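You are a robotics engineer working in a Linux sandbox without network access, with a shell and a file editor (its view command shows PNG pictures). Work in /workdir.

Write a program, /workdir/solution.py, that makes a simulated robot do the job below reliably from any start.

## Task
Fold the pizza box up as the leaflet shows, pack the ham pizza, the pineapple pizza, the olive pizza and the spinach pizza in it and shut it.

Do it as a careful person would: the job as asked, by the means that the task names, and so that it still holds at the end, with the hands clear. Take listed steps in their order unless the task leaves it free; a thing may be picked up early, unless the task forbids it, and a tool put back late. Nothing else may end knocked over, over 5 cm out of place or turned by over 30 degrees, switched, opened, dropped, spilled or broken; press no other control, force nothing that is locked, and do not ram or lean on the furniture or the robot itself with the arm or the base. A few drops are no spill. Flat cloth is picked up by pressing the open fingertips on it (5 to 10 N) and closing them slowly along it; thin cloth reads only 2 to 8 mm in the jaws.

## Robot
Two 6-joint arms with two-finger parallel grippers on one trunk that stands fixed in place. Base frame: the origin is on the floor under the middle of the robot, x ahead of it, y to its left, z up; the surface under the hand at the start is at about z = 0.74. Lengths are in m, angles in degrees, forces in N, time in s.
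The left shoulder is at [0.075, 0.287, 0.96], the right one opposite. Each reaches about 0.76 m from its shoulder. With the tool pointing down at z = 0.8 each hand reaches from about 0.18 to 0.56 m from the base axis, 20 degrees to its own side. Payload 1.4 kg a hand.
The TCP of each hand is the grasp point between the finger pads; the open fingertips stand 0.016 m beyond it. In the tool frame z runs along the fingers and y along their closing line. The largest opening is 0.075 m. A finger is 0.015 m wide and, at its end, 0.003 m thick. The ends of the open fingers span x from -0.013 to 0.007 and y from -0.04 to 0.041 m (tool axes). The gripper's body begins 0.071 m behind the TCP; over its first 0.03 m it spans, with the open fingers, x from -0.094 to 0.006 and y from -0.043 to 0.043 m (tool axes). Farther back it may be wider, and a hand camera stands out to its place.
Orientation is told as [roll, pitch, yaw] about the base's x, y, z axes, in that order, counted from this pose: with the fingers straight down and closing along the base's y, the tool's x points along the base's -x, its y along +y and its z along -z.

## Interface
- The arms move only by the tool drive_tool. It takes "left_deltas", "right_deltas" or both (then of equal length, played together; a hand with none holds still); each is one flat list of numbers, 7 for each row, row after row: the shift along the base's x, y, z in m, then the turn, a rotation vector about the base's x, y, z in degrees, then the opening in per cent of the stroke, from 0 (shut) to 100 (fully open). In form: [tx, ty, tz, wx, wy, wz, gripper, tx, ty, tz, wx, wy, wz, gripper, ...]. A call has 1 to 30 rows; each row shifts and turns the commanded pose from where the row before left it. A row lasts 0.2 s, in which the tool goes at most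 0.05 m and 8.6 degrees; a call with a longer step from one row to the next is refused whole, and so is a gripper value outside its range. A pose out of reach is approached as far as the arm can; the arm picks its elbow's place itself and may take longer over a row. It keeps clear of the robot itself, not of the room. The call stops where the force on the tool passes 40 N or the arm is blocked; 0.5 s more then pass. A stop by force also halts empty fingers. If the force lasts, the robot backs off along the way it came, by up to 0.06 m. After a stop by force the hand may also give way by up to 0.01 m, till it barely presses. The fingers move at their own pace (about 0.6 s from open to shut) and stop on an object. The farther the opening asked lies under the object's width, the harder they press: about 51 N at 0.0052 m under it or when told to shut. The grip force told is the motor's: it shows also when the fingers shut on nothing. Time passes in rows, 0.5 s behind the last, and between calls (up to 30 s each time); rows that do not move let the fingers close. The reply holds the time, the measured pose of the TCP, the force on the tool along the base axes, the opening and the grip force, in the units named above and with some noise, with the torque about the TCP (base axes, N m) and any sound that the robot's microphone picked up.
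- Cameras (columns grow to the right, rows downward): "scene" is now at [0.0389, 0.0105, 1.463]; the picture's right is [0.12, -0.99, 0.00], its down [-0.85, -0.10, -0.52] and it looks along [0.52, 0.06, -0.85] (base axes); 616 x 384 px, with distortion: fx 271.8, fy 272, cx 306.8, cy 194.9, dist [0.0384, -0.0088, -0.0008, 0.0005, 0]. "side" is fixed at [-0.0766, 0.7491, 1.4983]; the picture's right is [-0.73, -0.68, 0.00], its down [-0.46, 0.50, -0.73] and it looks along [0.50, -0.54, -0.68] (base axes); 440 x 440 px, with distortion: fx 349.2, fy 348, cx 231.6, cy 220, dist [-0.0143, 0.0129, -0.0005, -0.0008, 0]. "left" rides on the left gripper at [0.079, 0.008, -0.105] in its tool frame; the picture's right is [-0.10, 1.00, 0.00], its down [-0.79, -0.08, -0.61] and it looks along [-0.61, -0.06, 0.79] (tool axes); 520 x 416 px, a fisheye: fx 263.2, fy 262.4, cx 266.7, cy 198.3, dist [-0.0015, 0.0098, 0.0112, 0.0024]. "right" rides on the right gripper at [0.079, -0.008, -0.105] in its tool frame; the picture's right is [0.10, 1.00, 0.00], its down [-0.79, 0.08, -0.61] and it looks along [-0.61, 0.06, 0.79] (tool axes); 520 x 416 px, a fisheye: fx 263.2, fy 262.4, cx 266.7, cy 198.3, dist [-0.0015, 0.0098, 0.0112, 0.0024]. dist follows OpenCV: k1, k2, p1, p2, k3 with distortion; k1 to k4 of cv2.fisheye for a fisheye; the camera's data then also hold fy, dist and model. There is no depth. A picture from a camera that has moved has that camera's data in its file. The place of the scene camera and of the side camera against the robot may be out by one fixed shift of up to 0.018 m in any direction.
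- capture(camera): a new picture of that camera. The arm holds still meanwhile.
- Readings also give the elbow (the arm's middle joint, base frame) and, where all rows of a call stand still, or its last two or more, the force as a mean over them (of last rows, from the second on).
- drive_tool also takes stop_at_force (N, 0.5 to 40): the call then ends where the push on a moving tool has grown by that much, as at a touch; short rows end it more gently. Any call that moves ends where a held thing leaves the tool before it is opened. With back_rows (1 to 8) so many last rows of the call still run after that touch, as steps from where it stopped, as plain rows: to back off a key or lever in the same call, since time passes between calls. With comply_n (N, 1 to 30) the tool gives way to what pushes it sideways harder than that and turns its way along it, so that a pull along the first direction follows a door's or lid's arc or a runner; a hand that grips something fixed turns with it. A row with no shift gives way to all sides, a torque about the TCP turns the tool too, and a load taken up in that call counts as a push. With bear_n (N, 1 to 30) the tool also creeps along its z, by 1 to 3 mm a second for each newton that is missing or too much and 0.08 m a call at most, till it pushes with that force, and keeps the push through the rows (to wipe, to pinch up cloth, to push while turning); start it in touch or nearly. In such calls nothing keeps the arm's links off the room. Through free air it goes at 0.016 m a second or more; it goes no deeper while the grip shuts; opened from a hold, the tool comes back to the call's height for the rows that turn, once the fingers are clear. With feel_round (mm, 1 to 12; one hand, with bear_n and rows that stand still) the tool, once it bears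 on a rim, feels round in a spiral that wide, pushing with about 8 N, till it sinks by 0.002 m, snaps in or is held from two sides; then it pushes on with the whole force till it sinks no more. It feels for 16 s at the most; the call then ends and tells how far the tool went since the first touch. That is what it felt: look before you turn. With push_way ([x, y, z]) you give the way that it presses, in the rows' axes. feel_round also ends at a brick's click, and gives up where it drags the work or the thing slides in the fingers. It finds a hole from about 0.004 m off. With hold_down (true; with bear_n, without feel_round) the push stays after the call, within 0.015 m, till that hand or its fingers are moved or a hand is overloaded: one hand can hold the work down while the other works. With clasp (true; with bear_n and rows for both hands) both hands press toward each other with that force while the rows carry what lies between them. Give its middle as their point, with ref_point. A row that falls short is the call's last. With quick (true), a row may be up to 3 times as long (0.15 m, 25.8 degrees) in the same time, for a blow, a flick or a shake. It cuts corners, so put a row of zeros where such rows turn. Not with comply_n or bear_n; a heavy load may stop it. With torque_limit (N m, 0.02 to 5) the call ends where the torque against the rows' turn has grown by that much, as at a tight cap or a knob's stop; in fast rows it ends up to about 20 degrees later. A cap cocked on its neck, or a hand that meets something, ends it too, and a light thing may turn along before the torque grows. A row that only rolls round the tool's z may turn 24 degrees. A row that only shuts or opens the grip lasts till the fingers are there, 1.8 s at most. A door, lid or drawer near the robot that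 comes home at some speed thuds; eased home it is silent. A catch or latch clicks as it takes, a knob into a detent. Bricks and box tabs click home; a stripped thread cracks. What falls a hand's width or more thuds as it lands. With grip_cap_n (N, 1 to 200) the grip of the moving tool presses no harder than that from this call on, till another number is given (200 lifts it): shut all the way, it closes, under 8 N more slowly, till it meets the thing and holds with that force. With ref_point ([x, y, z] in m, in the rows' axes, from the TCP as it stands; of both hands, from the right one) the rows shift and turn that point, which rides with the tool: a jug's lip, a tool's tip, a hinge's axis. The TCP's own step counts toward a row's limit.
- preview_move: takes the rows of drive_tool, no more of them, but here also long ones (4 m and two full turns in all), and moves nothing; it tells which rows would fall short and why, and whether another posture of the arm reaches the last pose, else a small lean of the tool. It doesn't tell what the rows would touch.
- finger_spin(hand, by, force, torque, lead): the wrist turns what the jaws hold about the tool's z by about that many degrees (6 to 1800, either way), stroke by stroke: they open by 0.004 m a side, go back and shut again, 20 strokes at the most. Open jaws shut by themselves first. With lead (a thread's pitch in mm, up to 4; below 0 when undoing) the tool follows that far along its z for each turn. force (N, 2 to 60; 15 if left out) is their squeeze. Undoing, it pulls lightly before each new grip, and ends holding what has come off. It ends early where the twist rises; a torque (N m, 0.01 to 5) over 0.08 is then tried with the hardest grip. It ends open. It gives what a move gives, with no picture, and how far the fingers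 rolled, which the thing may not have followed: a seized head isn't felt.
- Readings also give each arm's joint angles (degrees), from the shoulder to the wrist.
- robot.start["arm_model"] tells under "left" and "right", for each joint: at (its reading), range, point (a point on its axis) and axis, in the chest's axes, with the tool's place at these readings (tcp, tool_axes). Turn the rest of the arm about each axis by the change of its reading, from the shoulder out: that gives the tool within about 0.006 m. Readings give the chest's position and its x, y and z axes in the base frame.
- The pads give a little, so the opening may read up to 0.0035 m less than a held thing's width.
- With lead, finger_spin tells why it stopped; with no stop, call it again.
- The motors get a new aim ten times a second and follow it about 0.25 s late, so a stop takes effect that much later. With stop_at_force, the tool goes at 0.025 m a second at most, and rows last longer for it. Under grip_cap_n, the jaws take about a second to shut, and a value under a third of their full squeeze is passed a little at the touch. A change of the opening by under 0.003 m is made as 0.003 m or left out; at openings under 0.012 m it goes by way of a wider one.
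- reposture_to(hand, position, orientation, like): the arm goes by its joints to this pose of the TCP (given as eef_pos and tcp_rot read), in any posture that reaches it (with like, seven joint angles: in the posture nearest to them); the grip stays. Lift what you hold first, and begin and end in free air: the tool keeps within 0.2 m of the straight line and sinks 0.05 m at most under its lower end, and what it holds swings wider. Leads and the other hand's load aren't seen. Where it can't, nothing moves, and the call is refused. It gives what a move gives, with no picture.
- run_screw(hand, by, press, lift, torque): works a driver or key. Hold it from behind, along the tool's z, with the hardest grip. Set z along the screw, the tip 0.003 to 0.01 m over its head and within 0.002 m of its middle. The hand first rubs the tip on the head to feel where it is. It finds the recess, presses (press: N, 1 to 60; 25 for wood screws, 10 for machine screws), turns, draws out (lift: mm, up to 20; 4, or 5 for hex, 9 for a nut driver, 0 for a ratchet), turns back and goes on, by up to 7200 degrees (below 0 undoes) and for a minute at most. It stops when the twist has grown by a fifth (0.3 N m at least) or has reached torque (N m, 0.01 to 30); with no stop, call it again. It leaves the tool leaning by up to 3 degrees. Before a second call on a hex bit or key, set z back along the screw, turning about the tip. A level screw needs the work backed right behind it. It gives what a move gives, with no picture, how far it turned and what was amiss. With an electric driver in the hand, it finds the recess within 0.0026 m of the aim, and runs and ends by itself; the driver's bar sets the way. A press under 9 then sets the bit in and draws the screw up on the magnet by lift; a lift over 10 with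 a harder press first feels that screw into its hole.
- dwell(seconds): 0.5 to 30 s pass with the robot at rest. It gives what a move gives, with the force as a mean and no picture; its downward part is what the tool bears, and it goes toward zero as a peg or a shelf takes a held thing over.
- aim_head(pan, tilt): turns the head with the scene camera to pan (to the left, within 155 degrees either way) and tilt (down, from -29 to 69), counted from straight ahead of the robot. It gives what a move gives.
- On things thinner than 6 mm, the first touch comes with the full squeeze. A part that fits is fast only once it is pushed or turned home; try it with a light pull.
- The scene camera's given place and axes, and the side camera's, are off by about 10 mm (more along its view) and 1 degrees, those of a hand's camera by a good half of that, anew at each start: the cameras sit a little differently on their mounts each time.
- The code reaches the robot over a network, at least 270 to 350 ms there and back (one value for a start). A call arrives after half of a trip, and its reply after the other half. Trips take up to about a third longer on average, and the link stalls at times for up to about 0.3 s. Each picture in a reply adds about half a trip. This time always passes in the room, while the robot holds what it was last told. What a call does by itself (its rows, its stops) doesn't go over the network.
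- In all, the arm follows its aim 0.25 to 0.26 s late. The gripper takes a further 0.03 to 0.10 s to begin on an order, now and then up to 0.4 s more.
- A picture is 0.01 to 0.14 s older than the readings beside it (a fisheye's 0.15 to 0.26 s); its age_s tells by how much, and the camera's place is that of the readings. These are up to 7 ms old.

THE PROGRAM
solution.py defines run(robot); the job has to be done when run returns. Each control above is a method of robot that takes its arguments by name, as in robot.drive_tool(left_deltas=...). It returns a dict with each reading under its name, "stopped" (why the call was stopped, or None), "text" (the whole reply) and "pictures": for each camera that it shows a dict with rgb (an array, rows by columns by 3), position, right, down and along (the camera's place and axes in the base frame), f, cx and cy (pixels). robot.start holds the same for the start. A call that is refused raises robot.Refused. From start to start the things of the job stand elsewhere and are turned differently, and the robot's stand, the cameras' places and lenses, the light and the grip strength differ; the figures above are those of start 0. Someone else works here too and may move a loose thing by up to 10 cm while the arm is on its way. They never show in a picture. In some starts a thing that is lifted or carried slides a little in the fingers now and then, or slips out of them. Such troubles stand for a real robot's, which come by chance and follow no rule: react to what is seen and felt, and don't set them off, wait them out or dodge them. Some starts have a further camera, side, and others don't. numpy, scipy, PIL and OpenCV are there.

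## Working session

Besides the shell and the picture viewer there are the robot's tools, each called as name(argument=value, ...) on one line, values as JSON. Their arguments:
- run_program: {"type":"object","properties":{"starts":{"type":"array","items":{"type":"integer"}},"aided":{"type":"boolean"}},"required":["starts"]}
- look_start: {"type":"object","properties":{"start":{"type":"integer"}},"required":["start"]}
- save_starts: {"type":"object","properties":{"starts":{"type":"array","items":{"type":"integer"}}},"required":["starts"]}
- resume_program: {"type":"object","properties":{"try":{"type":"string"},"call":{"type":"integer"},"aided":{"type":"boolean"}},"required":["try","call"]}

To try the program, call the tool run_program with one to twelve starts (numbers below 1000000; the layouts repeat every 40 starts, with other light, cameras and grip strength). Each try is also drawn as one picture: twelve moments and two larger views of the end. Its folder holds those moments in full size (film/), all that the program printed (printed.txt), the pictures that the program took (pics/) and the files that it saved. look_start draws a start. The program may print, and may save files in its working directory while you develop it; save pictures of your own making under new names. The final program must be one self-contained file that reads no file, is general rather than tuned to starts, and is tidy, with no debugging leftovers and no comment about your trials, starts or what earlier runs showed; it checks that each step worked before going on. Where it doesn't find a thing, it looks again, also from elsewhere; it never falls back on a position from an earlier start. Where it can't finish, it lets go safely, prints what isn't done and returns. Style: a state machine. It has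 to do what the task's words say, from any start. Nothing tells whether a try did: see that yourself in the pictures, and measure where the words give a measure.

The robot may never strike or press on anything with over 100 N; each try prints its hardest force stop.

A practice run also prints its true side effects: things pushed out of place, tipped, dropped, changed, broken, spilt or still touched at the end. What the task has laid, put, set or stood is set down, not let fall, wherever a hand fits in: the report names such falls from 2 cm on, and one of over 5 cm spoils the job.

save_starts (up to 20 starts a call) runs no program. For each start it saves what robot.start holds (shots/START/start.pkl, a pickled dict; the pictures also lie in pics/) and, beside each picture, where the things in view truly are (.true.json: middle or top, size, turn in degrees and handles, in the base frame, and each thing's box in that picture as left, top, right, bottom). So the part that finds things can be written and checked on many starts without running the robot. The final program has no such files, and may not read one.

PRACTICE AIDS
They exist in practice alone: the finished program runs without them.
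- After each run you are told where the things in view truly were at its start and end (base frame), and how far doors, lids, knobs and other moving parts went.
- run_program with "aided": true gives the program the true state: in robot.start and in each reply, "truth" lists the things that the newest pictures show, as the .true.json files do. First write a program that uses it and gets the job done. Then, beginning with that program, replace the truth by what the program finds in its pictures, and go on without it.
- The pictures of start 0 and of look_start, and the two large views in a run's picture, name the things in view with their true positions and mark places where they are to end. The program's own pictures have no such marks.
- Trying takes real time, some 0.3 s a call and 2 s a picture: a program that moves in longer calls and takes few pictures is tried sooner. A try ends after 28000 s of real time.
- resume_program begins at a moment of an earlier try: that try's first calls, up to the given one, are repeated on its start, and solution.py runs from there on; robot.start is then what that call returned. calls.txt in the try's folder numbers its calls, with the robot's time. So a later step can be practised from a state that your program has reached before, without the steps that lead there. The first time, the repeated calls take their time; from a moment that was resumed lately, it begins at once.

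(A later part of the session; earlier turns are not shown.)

```bash
cd /workdir; cat fin/f_moves.py
```

```text
# ---------------------------------------------------------------- the moves, in the box frame

LEFT, RIGHT, FRONT, BACK = 1, -1, -1, 1
WALL, FLAT, STEEP = 48.0, 9.0, 20.0
SIDE_NAMES, END_NAMES = {LEFT: 'left', RIGHT: 'right'}, {FRONT: 'front', BACK: 'back'}
ACROSS = yaw(-90)


def press(place, turn, force):
    """Shut fingers come along their axis and hold the floor down."""
    down = Pose(vec(*place, CARD), turn, speed=40)
    return [down.free(90 * turn[:, 2]), down.free(10 * turn[:, 2], hold=0.2), down, down.but(push=-force * UP, hold=0.2)]


@dataclass
class Flap:
    """A panel that one hand folds: one finger holds the card down inside the crease, the other rolls the panel over."""
    panel: str
    hinge: np.ndarray
    out: np.ndarray
    width: float
    turn: np.ndarray
    goal: float
    deepest: float = 31.0
    roll: float = 48.0
    force: float = 23.0

    def pose(self, inset, roll, gap, load=1.0, z=CARD, share=0.0, **more):
        turn, inner = lean(self.out, roll) @ self.turn, -np.sign(self.turn[:, 1] @ self.out)
        place = self.hinge - inset * self.out + z * UP - inner * share * gap * turn[:, 1]
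        return Pose(place, turn, gap, inner * (1 - 2 * share), -load * self.force * (UP + 0.15 * self.out), **more)

    def views(self):
        """From one side alone, the panel's edge looks the same at two angles."""
        return [Pose(self.hinge + offset * self.out + 95 * UP, self.turn, OPEN) for offset in (-62, 18)]

    def inset(self, angle):
        return min(18, 64 - self.width) if angle < FLAT else min(self.deepest, 69 - self.width * cos(angle))

    def approach(self, angle):
        inset = self.inset(angle) - 5
        above = self.pose(inset, 2, OPEN, 0, 22 + self.width * sin(angle), hold=0.2)
        return [above.free(40 * UP), above, self.pose(inset, 2, OPEN, 0, 8, speed=80)]

    def levelled(self, roll):
        return self.pose(self.inset(0), roll, min(self.inset(0) + self.width + 9, OPEN), share=0.3, hold=0.2)

    def lift(self, roll):
        """The edge of the flat panel is pinched against the grip of the pressing finger, and lifted."""
        inset, pinch = self.inset(0), {'grip': 0, 'cap': 0.68 * self.force}
        return [self.pose(inset, roll, inset + self.width - 1, share=0.3, hold=0.2, **pinch), self.pose(inset, -30, inset + self.width - 5, 0.9, **pinch)]

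    def landing(self, angle):
        inset, roll = self.inset(angle), np.interp(angle, (10, 25), (-1, -2.5))
        return [self.pose(inset, roll, OPEN, 0, 0, speed=60), self.pose(inset, roll, OPEN, 0.9, hold=0.2)]

    def stroke(self, angle):
        """The outer finger takes the slanting panel along; a harder pinch would make the inner one slip."""
        inset, pinch = self.inset(angle), {'grip': 0, 'cap': 0.5 * self.force}
        return [*self.landing(angle), self.pose(inset, -5, 62, 0.9, **pinch), self.pose(inset, -40, 45, 0.9, hold=0.6, **pinch)]

    def is_over(self, angle, gap):
        """Whether the jaws have closed over the panel, instead of sticking on its edge."""
        return angle > STEEP and gap < 0.77 * self.inset(angle) + 0.4 * self.width

    def overbend(self, angle):
        """The panel goes far over, and is held there for the card to yield."""
        inset = self.inset(angle)
        return [self.pose(inset, -self.roll, 20, 0.75, grip=0, cap=0.87 * self.force, hold=11), self.pose(inset, -38, 48, 0.6)]

    def leave(self, angle):
        inset = self.inset(angle)
        return [self.pose(inset, -20, 70, 0.2), self.pose(inset, -3, OPEN, 0, 12), self.pose(inset, 0, OPEN, 0, 90)]

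    def needs(self):
        return {'left': [*self.views(), self.levelled(3), self.stroke(20)[-1], self.overbend(60)[0]]}


class Hook(Flap):
    """The front wall, with the inner wall standing on it, may not go past the upright."""

    def stroke(self, angle):
        inset = self.inset(angle)
        pinch = {'grip': 0.7 * inset + 47, 'cap': 0.5 * self.force}
        return [*self.landing(angle), self.pose(inset, -5, 68, 0.9, **pinch), self.pose(inset, -45, pinch['grip'], 0.9, hold=3, **pinch)]

    def is_over(self, angle, gap):
        return False

    def needs(self):
        return {'left': [*self.views(), self.levelled(3), self.stroke(20)[-1]]}


def side_walls(side):
    return [Flap(f'{SIDE_NAMES[side]} side', vec(u, 94 * side, 0), vec(0, side, 0), WALL, pitch(slant), 82, roll=51)
            for u, slant in ((-10, 0), (-10, -12), (20, 0), (-30, -20))]


def wings(side):
    return [Flap(f'{SIDE_NAMES[side]} wing', vec(u, 90.5 * side, 0), vec(0, side, 0), 39.5, pitch(slant), 85)
            for u, slant in ((228, 0), (225, -12), (222, -22))]


def inner_walls():
    return [Flap('inner wall', vec(-144.5, 18, 0), vec(-1, 0, 0), 46.5, ACROSS @ pitch(slant), 82, deepest=28) for slant in (0, -12)]


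def hooks():
    return [Hook('front wall', vec(-89, 12, 0), vec(-1, 0, 0), 57, ACROSS @ pitch(-20), 32)]


def lid_flaps():
    return [Flap('flap', vec(305, 0, 0), vec(1, 0, 0), 40.5, ACROSS @ pitch(slant), 70, roll=43, force=17) for slant in (-15, -25, 0)]


@dataclass
class Ear:
    """An ear is swept in by the shut fingers, then pinched toward its side wall, while the other hand holds the floor."""
    side: int
    end: int

    def __post_init__(self):
        self.hand, self.helper = HANDS[::self.side]
        self.panel = f'{self.hand} {END_NAMES[self.end]} ear'
        self.goal = 82 if self.end == FRONT else 88

    def ways(self, angle):
        """Along the ear, and the way that it turns."""
        return vec(self.end * cos(angle), -self.side * sin(angle), 0), vec(-self.end * sin(angle), -self.side * cos(angle), 0)

    def holder(self):
        return press((0, -35 * self.side), lean((0, -self.side), 25), 13)

    def views(self):
        return [Pose(vec(95 * self.end + u, v * self.side, 105), lean((0, self.side), 12), OPEN) for u, v in ((45, 30), (0, 80))]

    def swept(self, angle, load=1.0, **more):
        tilt, slant, twist = (25, -5, 0) if self.end == BACK else (10, -22, 97) if self.side == LEFT else (25, -5, 160)
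        along, ahead = self.ways(angle)
        place = vec(86 * self.end, 94 * self.side, np.interp(angle, (35, 80), (10, 16))) + 38 * along - 6 * ahead
        push = load * np.interp(angle, (-10, 20, 150), (0, 1, 3.5)) * ahead
        return Pose(place, lean((0, self.side), tilt) @ pitch(slant) @ yaw(twist), push=push, speed=80, **more)

    def sweep(self):
        moves = [*map(self.swept, (-35, 0, 25, 50, 65, 80)), self.swept(95, hold=1.6), self.swept(75, 0.5), self.swept(55, 0), self.swept(30, 0)]
        return [moves[0].free(70 * UP), *moves, moves[-1].free(60 * UP)]

    def pinched(self, angle, load=1.0, **more):
        """The inner finger's nearest corner lies on the ear, and the outer finger backs the side wall."""
        tilt, slant = {(LEFT, BACK): (3, -10), (LEFT, FRONT): (3, 0), (RIGHT, BACK): (12, -25), (RIGHT, FRONT): (12, -10)}[self.side, self.end]
        turn, z = lean((0, self.side), tilt) @ pitch(slant), np.interp(angle, (50, 100), (30, 34))
        corners = []
        for x, flare in ((5, 0), (-5, -0.84)):
            for face in (0, -self.side):
                corner, edge = turn @ DOWN @ vec(x, 3 * face, 0), turn @ DOWN @ vec(flare, 0.305 * face, -1)
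                corners += [corner, corner + edge * (WALL - z - corner[2]) / edge[2]]
        along, ahead = self.ways(angle)
        depths = np.array(corners) @ ahead
        contact = np.average(corners, 0, np.exp(depths / 1.5))
        place = vec(86 * self.end, np.interp(angle, (90, 140), (95, 98.5)) * self.side, z) + (41 - contact @ along) * along - (CARD / 2 + depths.max()) * ahead
        gap = (95.5 + np.interp(angle, (115, 140), (13, 5)) - self.side * place[1]) / cos(tilt)
        push = vec(-self.end * load * np.interp(angle, (60, 100, 150), (0, 2.5, 1.5)), 0, 0)
        return Pose(place, turn, gap, -self.side, push, speed=60, **more)

    def pinch(self, extra=0):
        deepest = self.pinched((143 if self.end == FRONT else 157) + extra, hold=10)
        clear = deepest.free(vec(0, self.side * (deepest.gap + 4 - OPEN), 0), gap=OPEN, speed=60, hold=0.2)
        return [self.pinched(28).free(45 * UP), *map(self.pinched, (28, 60, 85, 110, 130)), deepest, clear, clear.free(55 * UP)]

    def needs(self):
        return {self.hand: [*self.views(), *map(self.swept, (-35, 50, 95)), *self.pinch()[1::5]], self.helper: self.holder()[::3]}


class FrontWall:
    """The creased front wall is raised against the ears, and the inner wall is rolled over them."""
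    ASIDE, RIDGE = 48, -85.5

    @staticmethod
    def turn(tilt, slant=-15):
        return lean((-1, 0), tilt) @ ACROSS @ pitch(slant)

    def holder(self):
        return press((-5, -28), lean((0, -1), 27), 16)

    def raised(self, angle, rest):
        """The near finger bears the wall: at first its top corner, then its face."""
        tilt, overlap = np.interp(angle, (25, 60), (40, 45)), np.interp(angle, (25, 84), (22, 27))
        corner = vec(-88 - 56 * cos(angle) - 1.5 * sin(angle), self.ASIDE, 1.5 + 55 * sin(angle))
        along = vec(sin(tilt), 0, -cos(tilt)) if tilt < 90 - angle else vec(cos(angle), 0, -sin(angle))
        push = np.interp(angle, (rest, 84), (0, 6)) * vec(sin(angle), 0, 0.3 * cos(angle))
        return Pose(corner + overlap * along, self.turn(tilt), OPEN, -1, push, speed=60, hold=0.2)

    def entry(self, rest):
        beside = self.raised(rest, rest).moved(vec(-16, 0, 0))
        return [beside.free(50 * beside.turn[:, 2]), beside]

    def roll(self):
        """The near finger keeps the front wall up, and the far one presses the inner wall over and down."""
        steps = [(29, 45, 75, 6, 0), (29, 45, 50, 5, 1), (29, 40, 43, 4, 3), (28, 33, 37, 3, 5), (27, 24, 30, 3, 6), (25, 16, 25, 3, 7), (22, 8, 20, 2, 8), (18, 0, 16, 1, 9)]
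        return [Pose(vec(-92, self.ASIDE, z), self.turn(tilt), gap, -1, vec(ahead, 0, -down), speed=60, cap=30, hold=0.4) for z, tilt, gap, ahead, down in steps]

    def straddle(self, gap, force, slant=-15, **more):
        """The fingertips stand on either side of the double wall."""
        return Pose(vec(self.RIDGE, self.ASIDE, CARD), self.turn(0, slant), gap, push=-force * UP, speed=50, **more)

    def lock(self):
        """The palm's edge presses the ridge down, till the tabs stand on the floor."""
        palm = Pose(vec(self.RIDGE, -65, 54), self.turn(0, 23), 12, push=-20 * UP, spot=PALM_EDGE, speed=50)
        return [self.straddle(14, 10), self.straddle(14, 10, 15), palm, palm.but(push=-31 * UP, hold=0.6)]

    def knead(self, cap):
        """The jaws work the tabs to and fro over their slots."""
        palm = self.lock()[-1]
        return [palm.but(grip=0, cap=cap), palm]

    def needs(self):
        return {'left': [*self.entry(30), self.roll()[0], self.straddle(20, 20), self.lock()[-1]], 'right': self.holder()[::3]}


def on_lid(wall, lid, along, off, v=0.0):
    """A point along the lid and off its inner face, and the way that the lid turns."""
    ahead = vec(-sin(wall + lid), 0, cos(wall + lid))
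    return vec(89 + WALL * cos(wall) + along * cos(wall + lid), v, CARD / 2 + WALL * sin(wall) + along * sin(wall + lid)) + off * ahead, ahead


class BackWall:
    """The back wall is raised with the lid, which is held by its left wing."""

    def holder(self):
        return press((-40, -45), lean((-1, 0), 8) @ yaw(90) @ pitch(-27), 13)

    def view(self):
        return Pose(vec(200, 40, 200), pitch(-20), OPEN)

    def held(self, angle, load=0.0, off=18, **more):
        place, ahead = on_lid(min(angle, 90), max(angle - 90, 0), 108, off, 90.5)
        return Pose(place, pitch(np.interp(angle, (0, 100), (-12, -72))), CARD, push=load * ahead, speed=100, grip=0, cap=12, **more)

    def bend(self):
        return [self.held(0, off=85).free(0, gap=40), self.held(0).free(0, gap=40, hold=0.2), self.held(0, hold=0.8),
                *(self.held(angle, 1.2) for angle in (15, 30, 45, 60, 75, 90)), self.held(100, 1.2, hold=10),
                self.held(85), self.held(70), self.held(55, hold=0.2), self.held(55).free(0, gap=30), self.held(55, off=80).free(0, gap=30)]

    def needs(self):
        return {'left': [self.held(angle) for angle in (0, 30, 60, 100)], 'right': self.holder()[::3]}


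@dataclass
class Lid:
    """The far finger hooks the lid's end and draws it over; then the near finger tucks the flap in."""
    slant: float
    wall: float
    lid: float

    def hooked(self, wall, load=1.0):
        corner, ahead = on_lid(wall, self.lid, 168, -2)
        return Pose(corner - 18 * UP, FrontWall.turn(0, self.slant), OPEN, 1, load * ahead, speed=100)

    def pressed(self, angle, tilt=0, gap=OPEN, force=1.5, hold=0.0):
        place, ahead = on_lid(90, angle - 90, np.interp(angle, (90, 130), (148, 120)), -3)
        return Pose(place, FrontWall.turn(tilt, self.slant), gap, 1, force * ahead, speed=80, hold=hold)

    def view(self):
        return self.hooked(self.wall).free(vec(0, 0, 75))

    def draw(self):
        hook = self.hooked(self.wall)
        moves = [hook.free(vec(20, 0, 45)), hook.free(vec(20, 0, 0)), hook, *(self.hooked(wall) for wall in (60, 75) if wall > self.wall + 5)]
        return moves + [self.pressed(angle) for angle in (100, 115) if angle > max(self.wall, 75) + self.lid + 10] + [self.pressed(130, hold=0.2)]

    def tuck(self):
        return [self.pressed(140, 5), self.pressed(150, 10, hold=0.2), self.pressed(158, 19, 64), self.pressed(160, 19, 56, hold=0.4),
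                self.pressed(168, 23, 54, hold=0.4), self.pressed(172, 18, 54, hold=0.4), self.pressed(173, 14, 62), self.pressed(175, 5, hold=0.4),
                self.pressed(180, force=4, hold=0.4), self.pressed(180, force=8, hold=8)]

    def needs(self):
        return {'left': self.draw()[1:] + self.tuck()[3:6]}


@dataclass
class Slot:
    """A pizza's place in the box, and how the hand is turned to set it down there."""
    u: float
    v: float
    twist: float
    slant: float

    def pose(self):
        return holding_pizza(vec(self.u, self.v, CARD), self.twist, self.slant)

    def view(self):
        return self.pose().free(100 * UP, gap=OPEN)

    def needs(self):
        return {'right': [self.pose().but(gap=62), self.view()]}


def holding_pizza(foot, twist, slant):
    return Pose(foot + 7 * UP, yaw(twist) @ pitch(slant), 2 * PIZZA_RADIUS - 8, spot=PADS, grip=0, cap=PIZZA_GRIP)


def handles(belief):
    """Ways to take the box: by its left side wall or, while the lid lies flat, by its left wing."""
    grips = [(vec(u, 94, 28), slant) for u, slant in ((35, -5), (35, -20), (0, -20), (-35, -22), (45, 10))]
    if belief['left wing'] > 70 and belief['back wall'] < 10:
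        grips += [(vec(u, 90.5, 22), slant) for u, slant in ((200, -5), (200, -22), (250, 0))]
    return [Pose(place, pitch(slant), CARD, grip=0, cap=25, speed=90) for place, slant in grips]
```

```bash
cd /workdir; cat fin/g_worker.py
```

```text
# ---------------------------------------------------------------- acting, looking and planning

ENOUGH, PLENTY = 8.0, 20.0
PLACINGS = np.array(list(product(range(160, 461, 20), range(20, 341, 20), range(-30, 31, 10))), float)
CAMERA_VIEWS = {
    'left': [((40, 30, 150), ACROSS @ pitch(8)), ((20, 0, 115), yaw(-45)), ((0, 0, 115), lean((0, -1), 30)), ((90, 0, 120), pitch(-10)),
             ((0, -20, 120), yaw(75) @ pitch(-5)), ((0, 0, 115), lean((0, 1), 30)), ((90, 0, 115), pitch(-25) @ ACROSS),
             ((-20, 0, 120), ACROSS @ pitch(-12)), ((0, -50, 130), pitch(-10))],
    'right': [((0, -70, 150), yaw(90) @ pitch(-5)), ((0, -50, 115), yaw(55) @ pitch(-15)), ((10, -50, 115), lean((0, -1), 25) @ pitch(-5)),
              ((-30, -60, 120), lean((0, -1), 25) @ yaw(125)), ((40, -80, 130), yaw(35) @ pitch(-24)), ((30, -30, 120), yaw(80) @ pitch(-25))]}


class Setback(Exception):
    """A step has failed; the hands are to be freed before it is tried again."""


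def table_frames(placings):
    return np.c_[placings[:, :2], np.full(len(placings), TABLE)], Rotation.from_rotvec(np.outer(placings[:, 2], UP), degrees=True).as_matrix()


class Worker:
    """The robot with what it knows of the table."""

    def __init__(self, robot):
        self.robot, self.belief = robot, Belief()
        self.arms = {name: Arm(name, robot.start, self.belief) for name in HANDS}
        self.left, self.right = self.arms.values()
        self.things, self.clicks = {}, 0

    def other(self, arm):
        return self.right if arm is self.left else self.left

    def send(self, arm, rows, cap):
        """One call of drive_tool; gives what stopped it, and how far it fell short."""
        reply = self.robot.drive_tool(**{arm.name + '_deltas': rows.ravel().tolist()}, grip_cap_n=float(cap))
        for each in self.arms.values():
            each.read(reply)
        self.clicks += sum(line.count('click') for line in reply['text'].splitlines() if line.startswith('heard'))
        return reply['stopped'], [1000 * float(short) for short in re.findall(r'short by ([\d.]+) m', reply['text'])]

    def drive(self, arm, aims, cap):
        """A stop slackens both arms, falling short only one; the move goes on if no harm was done."""
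        rows, owners = arm.rows(aims)
        for first in range(0, len(rows), 30):
            stop, short = self.send(arm, rows[first:first + 30], cap)
            for each in self.arms.values() if stop else [arm] * bool(short):
                each.sent = each.measured
            if stop and ('held thing' not in stop or cap == PIZZA_GRIP):
                raise Setback(stop)
            if max(short, default=0) > 8:
                raise Setback(f'the {arm.name} hand falls short')
            if stop:
                helper = self.other(arm)
                if helper.want.push.any():
                    self.drive(helper, [helper.last_aim], helper.want.cap)
                row = min(first + int(re.search(r'row (\d+)', stop)[1]), len(rows))
                return self.drive(arm, aims[owners[row - 1]:], cap)
            if short and len(rows) > first + 30:
                return self.drive(arm, aims[owners[first + 30]:], cap)

    def do(self, arm, poses, frame=None):
        """Go straight from pose to pose."""
        frame = frame or self.belief.frame()
        for cap, group in groupby(poses, lambda pose: pose.cap):
            self.drive(arm, [aim for pose in group for aim in arm.toward(pose.within(frame))], cap)

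    def travel(self, arm, pose, frame=None):
        """Go through the air to a pose."""
        helper = self.other(arm)
        body = block(helper.chain.forward(helper.joints)[:2], (-94, -45, -215), (104, 45, -60))
        solids = [*self.things.values(), body, block(ON_TABLE, (-999, -999, -999), (999, 999, 0)), *self.box_solids() * bool(self.things)]
        self.drive(arm, arm.route(pose.within(frame or self.belief.frame()), solids), pose.cap)

    def perform(self, arm, poses, frame=None):
        """Travel to the first pose, take out the arm's lag at the second, and go on through the others."""
        self.travel(arm, poses[0], frame)
        self.do(arm, [poses[1].but(hold=max(poses[1].hold, 0.4))], frame)
        arm.correct()
        self.do(arm, poses[2:], frame)

    def let_go(self, arm):
        """Stop pushing and draw the hand back along its fingers."""
        self.do(arm, [arm.want.free(0), arm.want.free(95 * arm.want.turn[:, 2])], IN_ROOM)

    def park(self, arm):
        rest = Pose(vec(240, 460 * arm.side, 240), gap=OPEN)
        if np.linalg.norm(arm.place() - rest.within(ON_TABLE).place) > 50:
            self.travel(arm, rest.but(hold=0.2), ON_TABLE)
            arm.realign()

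    def picture(self, arm=None, view=None, frame=None):
        """A picture from a hand at rest or from the head, with its camera put where it is believed to be."""
        name = arm.name if arm else 'scene'
        if view:
            self.travel(arm, view.but(hold=0.2), frame)
        if arm:
            self.drive(arm, [arm.last_aim], arm.want.cap)
        picture = Picture(name, self.robot.capture(camera=name)['pictures'][name], arm)
        self.belief.place(picture)
        if arm:
            picture.shade_fingers(picture.project(picture.tips))
        return picture

    def study(self, pictures, panel=None, angles=(), moved=4):
        """Fit the box to pictures, trying each of the angles for one panel; tells whether they bear a fit out."""
        self.belief.loosen(FOLDS, np.where(np.abs(self.belief.state[FOLDS]) > 8, 1.5, 0.3))
        for doubt in (moved, 22):
            self.belief.loosen(BOX, (doubt, doubt, doubt / 3))
            fit = self.belief.interpret(pictures, panel, angles)
            if min(fit.share(), fit.share(panel or 'floor')) > 0.7:
                self.belief.state, self.belief.spread = fit.state, fit.spread
                return fit
        return None

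    def look(self, arm, views, panel=None, angles=ANY_ANGLE, moved=4):
        """Find the box anew and measure a panel's angle, from other places if the first don't show it."""
        for shift, angles in ((0, angles), (vec(20, -15 * arm.side, 35), ANY_ANGLE)):
            pictures = [self.picture(arm, view.moved(shift)) for view in views]
            if self.study(pictures, panel, angles, moved):
                for picture in pictures:
                    self.belief.place(picture)
                return pictures
        raise Setback(f'the {panel or "box"} is not where it should be')

    def calibrate(self, arm):
        """Learn the arm's offsets and its camera's mount from views of the box."""
        views = [Pose(vec(*place), turn, OPEN) for place, turn in CAMERA_VIEWS[arm.name]]
        rooms = [min(self.room({arm.name: [view]})[0], 25) for view in views]
        pictures = [self.picture(arm, views[k]) for k in sorted(np.argsort(np.negative(rooms), kind='stable')[:len(views) * 2 // 3])]
        self.belief.sight_fingertips(pictures)
        if sum(self.study([picture], moved=0) is None for picture in pictures) > 1:
            raise Setback(f'the {arm.name} camera does not show the box')

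    def box_solids(self, panels=NAMES):
        turns, shifts, _, _ = BLANK.pose(np.zeros(3), np.eye(3), self.belief.state[FOLDS])
        shapes = [BLANK.outlines[k] @ turns[k].T + shifts[k] for k in map(NAMES.index, panels)]
        return [block(self.belief.frame(), corners.min(0) - 99 * UP, corners.max(0)) for corners in shapes]

    def room(self, needs, placings=None, solids=()):
        """The room that the arms have for their poses, with the box where it is or at other placings."""
        frames = table_frames(self.belief.state[None, BOX] if placings is None else placings)
        return np.min([self.arms[hand].room_for(poses, frames, [*self.things.values(), *solids]) for hand, poses in needs.items()], 0)

    def box_room(self, placings):
        turns, shifts, _, _ = BLANK.pose(np.zeros(3), np.eye(3), self.belief.state[FOLDS])
        points = turned(turns[BLANK.panel], BLANK.points[:, 3]) + shifts[BLANK.panel]
        origins, axes = table_frames(placings)
        return clearance(origins[:, None] + points @ np.swapaxes(axes, 1, 2), self.things.values())

    def best_placing(self, ways, later):
        """Where to take the box for the most room now and at the next steps: the room, the placing and the grip for it."""
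        here = self.belief.state[BOX]
        free = np.min([self.box_room(here + share * (PLACINGS - here)) + slack for share, slack in ((0.25, 14), (0.5, 10), (0.75, 5), (1, 0))], 0)
        chosen = free >= min(np.percentile(free, 98), 0)
        placings, free = PLACINGS[chosen], free[chosen]
        grips, lid = handles(self.belief), self.box_solids(('lid', 'left wing', 'flap')) * bool(self.belief['back wall'] > 10)
        holds = [np.minimum(self.room({'left': [grip]}, placings), self.room({'left': [grip]}, solids=lid)) + 6 for grip in grips]
        now, *then = (np.max([self.room(way.needs(), placings) for way in step], 0) for step in (ways, *later))
        room = np.min([now, free + 6, np.max(holds, 0)], 0)
        scores = np.minimum(room, PLENTY) + 2 * np.minimum(room - ENOUGH, 0) - np.abs(placings - here) @ (0.01, 0.01, 0.06)
        k = np.argmax(scores + sum(0.6 * np.clip(each, 0, 14) for each in then))
        return room[k], placings[k], grips[np.argmax(np.minimum(holds, PLENTY)[:, k])]

    def arrange(self, ways, later=()):
        """The way to do a step that leaves the arms room; the box is moved first where none does."""
        room = max(self.room(way.needs())[0] for way in ways)
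        if room < ENOUGH and self.belief['left side'] > 60:
            better, placing, grip = self.best_placing(ways, later)
            if better > room + 4:
                self.carry(placing, grip)
        return max(ways, key=lambda way: min(self.room(way.needs())[0], PLENTY))

    def carry(self, placing, grip):
        """Slide the box to another place."""
        view = grip.free(vec(0, -30, 85), gap=OPEN)
        self.park(self.right)
        self.look(self.left, [view])
        self.perform(self.left, [grip.free(55 * UP, gap=40), grip.free(0, gap=40), grip])
        self.do(self.left, [grip.but(hold=0.4), grip.free(0, gap=26), grip.free(65 * UP, gap=26)], table_frame(*placing))
        self.belief.reset(BOX, placing, 0)
        self.look(self.left, [view], moved=10)
```

```bash
cd /workdir; cat fin/h_job.py
```

```text
# ---------------------------------------------------------------- the job

SLOT_PLACES = [(36, 36), (-32, 36), (36, -36), (-32, -36)]
ATTEMPTS, STROKES = 6, 9


class State(Enum):
    SURVEY = 'finding the blank, the pizzas and the leaflet'
    SIDES = 'raising the side walls'
    SECOND_HAND = 'sighting the right hand in'
    EARS = 'folding the ears in'
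    INNER_WALL = 'creasing the inner wall'
    FRONT_WALL = 'raising the front wall'
    LOCK = 'locking the inner wall over the ears'
    LID_EDGES = 'folding up the wings and the flap of the lid'
    BACK_WALL = 'raising the back wall'
    PACK = 'packing the pizzas'
    SHUT = 'shutting the lid'
    DONE = 'done'


def slots(u, v):
    return [Slot(u, v, twist, slant) for slant in (-24, -10) for twist in (35, 55)]


class Job(Worker):
    """The state machine: each state does its step, checks it and names the next state."""

    def __init__(self, robot):
        super().__init__(robot)
        self.state, self.setbacks = State.SURVEY, Counter()
        self.board, self.folded, self.packed = None, set(), []

    def run(self):
        while self.state is not State.DONE:
            if self.setbacks[self.state] >= ATTEMPTS:
                states = list(State)
                print('Not done:', '; '.join(state.value for state in states[states.index(self.state):-1]) + '.')
                return
            self.step()
        print('The box is folded, packed and shut.')

    def step(self):
        try:
            if self.setbacks[self.state] and self.state is not State.SURVEY:
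                self.find_things()
            self.state = getattr(self, self.state.name.lower())()
        except (Setback, self.robot.Refused) as setback:
            print(f'Setback in {self.state.value}: {setback}')
            self.setbacks[self.state] += 1
            self.free_hands()

    def free_hands(self):
        """Let go, rise and park; a hand that is stopped on the way tries again from where it is."""
        for arm, _ in product(self.arms.values(), range(3)):
            arm.relax()
            try:
                if arm.want.place[2] < TABLE + 150:
                    gap = min(arm.width + 20, OPEN) if arm.width > 1.5 else 0
                    self.do(arm, [arm.want.but(gap=gap, hold=0.4), arm.want.free(90 * unit(arm.want.turn[:, 2] + UP), gap=gap)], IN_ROOM)
                self.park(arm)
            except (Setback, self.robot.Refused):
                continue

    def find_things(self):
        """Find the box, the board and the leaflet with the head, turned another way if need be."""
        for pan, tilt in ((18, 58), (5, 52), (30, 64)):
            self.robot.aim_head(pan=pan, tilt=tilt)
            self.robot.dwell(seconds=0.5)
            picture = self.picture()
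            placing, score = find_box(picture, self.belief)
            if score > 0.25:
                self.belief.reset(BOX, placing, (12, 12, 3))
                self.belief.loosen(MOUNT['scene'], (1, 1, 1, 0.2, 0.2, 0.2))
                self.study([picture])
                if self.place_things(picture):
                    return picture
        raise Setback('the box, the board and the leaflet are not all in sight')

    def place_things(self, picture):
        self.belief.place(picture)
        (board, board_score), (leaflet, leaflet_score) = find_board(picture), find_leaflet(picture)
        if board_score > 0.45:
            self.board = table_frame(*board)
            self.things['board'] = block(self.board, (-BOARD / 2, -BOARD / 2, -99), (BOARD / 2, BOARD / 2, BOARD_TOP))
            self.things['pizzas'] = block(self.board, (-74, -74, -99), (74, 74, BOARD_TOP + PIZZA_TOP))
        if leaflet_score > 0.7:
            origin, axes = table_frame(*leaflet)
            normals, offsets = self.things['leaflet'] = block((origin, axes), (0, 0, -99), LEAFLET)
            normals[3] = axes @ unit(vec(-1, 0, LEAFLET_SLOPE))
            offsets[3] = normals[3] @ origin
        return len(self.things) == 3

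    def survey(self):
        self.belief.reset(np.arange(len(DOUBT)), 0, DOUBT)
        self.things = {}
        for arm in self.arms.values():
            self.park(arm)
        picture = self.find_things()
        self.calibrate(self.left)
        self.place_things(picture)
        return State.SIDES

    def angles(self, *likely):
        """The angles at which a panel is sought: any, once something has gone wrong."""
        return ANY_ANGLE if self.setbacks[self.state] else likely

    def fold(self, flaps, later=()):
        """Stroke a panel over until it stays at its angle."""
        panel, goal = flaps[0].panel, flaps[0].goal
        if panel in self.folded:
            return
        flap = self.arrange(flaps, later)
        self.look(self.left, flap.views(), panel if self.setbacks[self.state] else None)
        for _ in range(STROKES):
            angle = self.belief[panel]
            if angle >= goal:
                self.folded.add(panel)
                return
            if self.room(flap.needs())[0] < 0:
                flap = self.arrange(flaps, later)
            self.stroke(flap, angle)
            self.look(self.left, flap.views(), panel, np.arange(2, min(2.5 * angle + 40, 100), 8))
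            goal -= 3 * (angle > flap.goal - 12)
        raise Setback(f'the {panel} does not stay up')

    def stroke(self, flap, angle):
        """A stop on the way only cuts the stroke short."""
        arm = self.left
        self.perform(arm, flap.approach(angle))
        try:
            self.do(arm, flap.lift(self.level(flap)) if angle < FLAT else flap.stroke(angle))
            if flap.is_over(angle, arm.width):
                self.do(arm, flap.overbend(angle))
        except Setback:
            arm.relax()
        self.do(arm, flap.leave(angle))

    def level(self, flap):
        """Land astride a flat panel and find the roll at which both fingertips bear."""
        arm, roll = self.left, 2.4
        self.do(arm, [flap.levelled(roll).free(-3 * UP, speed=60)])
        for step in (0.7, 0.7, 0.7, 0.5, 0.4, 0.3):
            self.do(arm, [flap.levelled(roll)])
            share = 0.5 - arm.moment @ self.belief.frame()[1] @ np.cross(UP, flap.out) / (flap.force * arm.width)
            if 0.3 < share < 0.9:
                break
            roll += step * np.sign(0.5 - share)
        return roll

    def sides(self):
        back_ears = [[Ear(side, BACK)] for side in (LEFT, RIGHT)]
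        self.fold(side_walls(LEFT))
        self.fold(side_walls(RIGHT), back_ears)
        return State.SECOND_HAND

    def second_hand(self):
        self.arrange([Ear(RIGHT, BACK)], [[Ear(LEFT, BACK)]])
        self.park(self.left)
        self.calibrate(self.right)
        return State.EARS

    def ears(self):
        ears = [Ear(RIGHT, BACK), Ear(LEFT, BACK), Ear(RIGHT, FRONT), Ear(LEFT, FRONT)]
        steps = [[ear] for ear in ears] + [inner_walls(), hooks()]
        for k, ear in enumerate(ears):
            if self.belief[ear.panel] < ear.goal - 4:
                self.arrange([ear], steps[k + 1:k + 3])
                self.fold_ear(ear)
        return State.INNER_WALL

    def fold_ear(self, ear):
        arm, helper = self.arms[ear.hand], self.arms[ear.helper]
        self.park(helper)
        self.look(arm, ear.views(), ear.panel, self.angles(-12, -3))
        self.perform(helper, ear.holder())
        for pinches in range(4):
            if self.belief[ear.panel] < 38:
                self.perform(arm, ear.sweep())
                self.look(arm, ear.views(), ear.panel, range(0, 80, 8))
            if self.belief[ear.panel] >= ear.goal - 2 * pinches:
                self.let_go(helper)
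                return
            if self.belief[ear.panel] >= 38:
                self.perform(arm, ear.pinch(4 * pinches))
                self.look(arm, ear.views(), ear.panel, range(44, 110, 8))
        raise Setback(f'the {ear.panel} does not stay in')

    def inner_wall(self):
        self.park(self.right)
        self.fold(inner_walls(), [hooks(), [FrontWall()]])
        return State.FRONT_WALL

    def front_wall(self):
        self.fold(hooks(), [[FrontWall()]])
        return State.LOCK

    def lock(self):
        front, arm, helper = self.arrange([FrontWall()]), self.left, self.right
        self.look(arm, hooks()[0].views(), 'front wall', self.angles(self.belief['front wall']))
        if self.belief['front wall'] > 80:
            return State.LID_EDGES
        self.perform(helper, front.holder())
        anchor = helper.place()

        def follow():
            """The held floor goes where the holding fingers go."""
            origin, axes = self.belief.frame()
            return origin + (helper.place() - anchor) * (1, 1, 0), axes

        rest = self.belief['front wall']
        self.perform(arm, front.entry(rest))
        def work(poses):
            for pose in poses:
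                self.do(arm, [pose], follow())
                arm.correct(vec(1, 1, 1, 3, 3, 3))

        work(front.raised(angle, rest) for angle in np.linspace(rest, 84, 6))
        work(front.roll()[:1])
        if np.linalg.norm(arm.place() - arm.want.place) > 14:
            raise Setback('the front wall has not come upright')
        work(front.roll()[1:])
        for panel, angle in (('front wall', 50), ('wall top', 25), ('inner wall', 87)):
            self.belief.expect(panel, angle, 10)
        if arm.width > 26:
            raise Setback('the inner wall has not rolled over')
        arm.trim[:] = 0
        for gap, force in ((18, 17), (22, 22), (26, 26)):
            self.do(arm, [front.straddle(gap, force, hold=0.8)], follow())
            if arm.place()[2] < TABLE + 9:
                break
        frame, self.clicks = follow(), 0
        self.let_go(helper)
        self.park(helper)
        self.do(arm, front.lock(), frame)
        for cap in (5, 5, 8, 8, 12):
            if self.clicks < 2:
                self.do(arm, front.knead(cap), frame)
        self.do(arm, [arm.want.free(0, gap=12), arm.want.free(0, gap=OPEN, hold=0.4), arm.want.free(95 * UP, gap=OPEN)], IN_ROOM)
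        if self.clicks:
            for panel, angle in (('wall top', 88), ('inner wall', 91)):
                self.belief.expect(panel, angle, 1)
        self.look(arm, hooks()[0].views(), 'front wall', range(42, 92, 8), moved=10)
        if self.belief['front wall'] < 80:
            raise Setback('the tabs do not hold in their slots')
        return State.LID_EDGES

    def lid_edges(self):
        steps = [wings(LEFT), wings(RIGHT), lid_flaps()]
        for k, flaps in enumerate(steps):
            self.fold(flaps, steps[k + 1:])
        return State.BACK_WALL

    def back_wall(self):
        back = self.arrange([BackWall()], [slots(*SLOT_PLACES[0]), slots(*SLOT_PLACES[-1])])
        self.look(self.left, [back.view()], 'back wall', self.angles(0))
        if self.belief['back wall'] < 15:
            self.perform(self.right, back.holder())
            self.perform(self.left, back.bend())
            self.let_go(self.right)
            self.park(self.right)
            self.belief.expect('lid', 1, 3)
            self.look(self.left, [back.view()], 'back wall', range(0, 60, 8), moved=8)
        if self.belief['back wall'] < 15:
            raise Setback('the back wall has not risen')
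        return State.PACK

    def footing(self, place):
        """The point of the board, the box's floor or the table that lies under a place."""
        for (origin, axes), half, height in ((self.board, BOARD / 2, BOARD_TOP), (self.belief.frame(), 92, CARD)):
            if np.abs((place[:2] - origin[:2]) @ axes[:2, :2]).max() < half:
                return vec(*place[:2], TABLE + height)
        return vec(*place[:2], TABLE)

    def spot_pizzas(self, picture, middle, reach):
        """The feet of the pizzas that a picture shows near a place."""
        found = find_pizzas(picture, middle[:2] - reach, middle[:2] + reach, self.footing(middle)[2] - TABLE)
        return [self.footing(place) for place, score in found if score > 0.55]

    def in_box(self, foot):
        origin, axes = self.belief.frame()
        return ((foot - origin) @ axes)[:2]

    def unpacked(self, feet):
        return [foot for foot in feet if all(np.linalg.norm(self.in_box(foot) - place) > 28 for place in self.packed)]

    def find_pizza(self):
        """The nearest pizza that is still to be packed: on the board, or wherever one has come to lie."""
        board, box = self.board[0], self.belief.frame()[0]
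        for middle in (board, (board + box) / 2, box, *(board + shift for shift in ((-90, 0, 0), (90, 0, 0), (0, -110, 0))), box - (110, 60, 0)):
            view = Pose(middle + (-5, -5, 165), yaw(35) @ pitch(-10), OPEN)
            found = self.unpacked(self.spot_pizzas(self.picture(self.right, view, IN_ROOM), middle, 170))
            if found:
                return min(found, key=lambda foot: np.linalg.norm(foot - box)), found
        raise Setback('no pizza is in sight')

    def take_pizza(self, slant):
        """Pick a pizza up, looking once more from just above it; gives the grip."""
        arm, (foot, others) = self.right, self.find_pizza()
        for _ in range(4):
            solids = [self.things['leaflet'], *self.box_solids(NAMES[1:]), *(disc(each) for each in others if np.linalg.norm(each - foot) > 35)]
            grip = max((holding_pizza(foot, twist, slant) for twist in (35, 10, 60, -15, 85, -40)),
                       key=lambda grip: min(arm.room_for([grip.but(gap=OPEN), grip.free(70 * UP)], [part[None] for part in IN_ROOM], solids)[0], 12))
            self.perform(arm, [grip.free(70 * UP, gap=OPEN), grip.free(30 * UP, gap=OPEN)], IN_ROOM)
            others = self.unpacked(self.spot_pizzas(self.picture(arm), foot, 130))
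            if not others:
                raise Setback('the pizza is gone')
            old, foot = foot, min(others, key=lambda each: np.linalg.norm(each - foot))
            if np.linalg.norm(foot - old) < 18:
                grip = grip.moved(foot - old)
                self.do(arm, [grip.free(24 * UP, gap=OPEN), grip.free(0, gap=OPEN, speed=60, hold=0.2)], IN_ROOM)
                grip = grip.moved(1.5 * max(arm.place()[2] - grip.place[2] - 3, 0) * UP)
                self.do(arm, [grip.free(0, gap=OPEN), grip.but(hold=1.0), grip.moved(70 * UP, speed=100)], IN_ROOM)
                if self.holds_pizza():
                    return grip
                break
        raise Setback('the pizza is not in the jaws')

    def holds_pizza(self):
        return self.right.want.cap == PIZZA_GRIP and 28 < self.right.width < 58

    def set_down(self, grip, frame):
        self.do(self.right, [grip.moved(45 * UP, hold=0.4)], frame)
        self.right.correct()
        self.do(self.right, [grip.moved(-2 * UP, speed=60, hold=0.4), grip.free(0, gap=62, hold=0.6), grip.free(100 * UP, gap=62)], frame)

    def deliver(self, slot):
        """Bring a pizza over its slot, make sure of the box and set it down; after a mishap it goes back where it lay."""
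        arm, above = self.right, slot.pose().moved(80 * UP, speed=120, hold=0.2)
        grip = self.take_pizza(slot.slant)
        try:
            self.travel(arm, above)
            if not self.study([self.picture(arm)]):
                self.travel(arm, grip.moved(120 * UP, speed=120), IN_ROOM)
                self.find_things()
            self.travel(arm, above)
            if not self.holds_pizza():
                raise Setback('the pizza has slipped out')
        except Setback:
            if self.holds_pizza():
                self.travel(arm, grip.moved(80 * UP, speed=120), IN_ROOM)
                self.set_down(grip, IN_ROOM)
            raise
        self.set_down(slot.pose(), None)

    def pack(self):
        while len(self.packed) < 4:
            free = [place for place in SLOT_PLACES if all(np.linalg.norm(place - each) > 35 for each in self.packed)]
            slot = self.arrange(slots(*free[0]), [slots(*free[-1])])
            self.park(self.left)
            self.deliver(slot)
            picture = self.look(self.right, [slot.view()])[0]
            places = [self.in_box(foot) for foot in self.spot_pizzas(picture, self.belief.frame()[0], 100)]
            places = [place for place in places if np.linalg.norm(place - free[0]) < 20]
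            if not places:
                raise Setback('the pizza does not lie in its place')
            self.packed.append(places[0])
        return State.SHUT

    def lid_is_shut(self):
        """Measure the lid from before the box, whether it has stayed down or sprung back."""
        pictures = [self.picture(self.left, Pose(vec(-115, v, z), pitch(-5), OPEN)) for v, z in ((-20, 190), (70, 140))]
        for wall in (88, 42):
            self.belief.expect('back wall', wall, 5)
            if self.study(pictures, 'lid', range(-6, 95, 8), moved=10):
                return self.belief['back wall'] + self.belief['lid'] > 174
        raise Setback('the lid is not where it should be')

    def shut(self):
        arm = self.left
        self.park(self.right)
        if not (self.setbacks[self.state] and self.lid_is_shut()):
            lid = self.arrange([Lid(slant, self.belief['back wall'], self.belief['lid']) for slant in (-12, -25)])
            self.look(arm, [lid.view()], 'back wall', [self.belief['back wall']])
            lid = Lid(lid.slant, self.belief['back wall'], self.belief['lid'])
            self.perform(arm, lid.draw())
            self.belief.expect('back wall', 90, 2)
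            self.study([self.picture(arm)], 'lid', (32, 40, 48), moved=15)
            self.do(arm, lid.tuck())
            self.do(arm, [arm.want.free(0), arm.want.free(90 * UP)], IN_ROOM)
            if not self.lid_is_shut():
                raise Setback('the lid does not stay shut')
        self.park(arm)
        return State.DONE


def run(robot):
    Job(robot).run()
```

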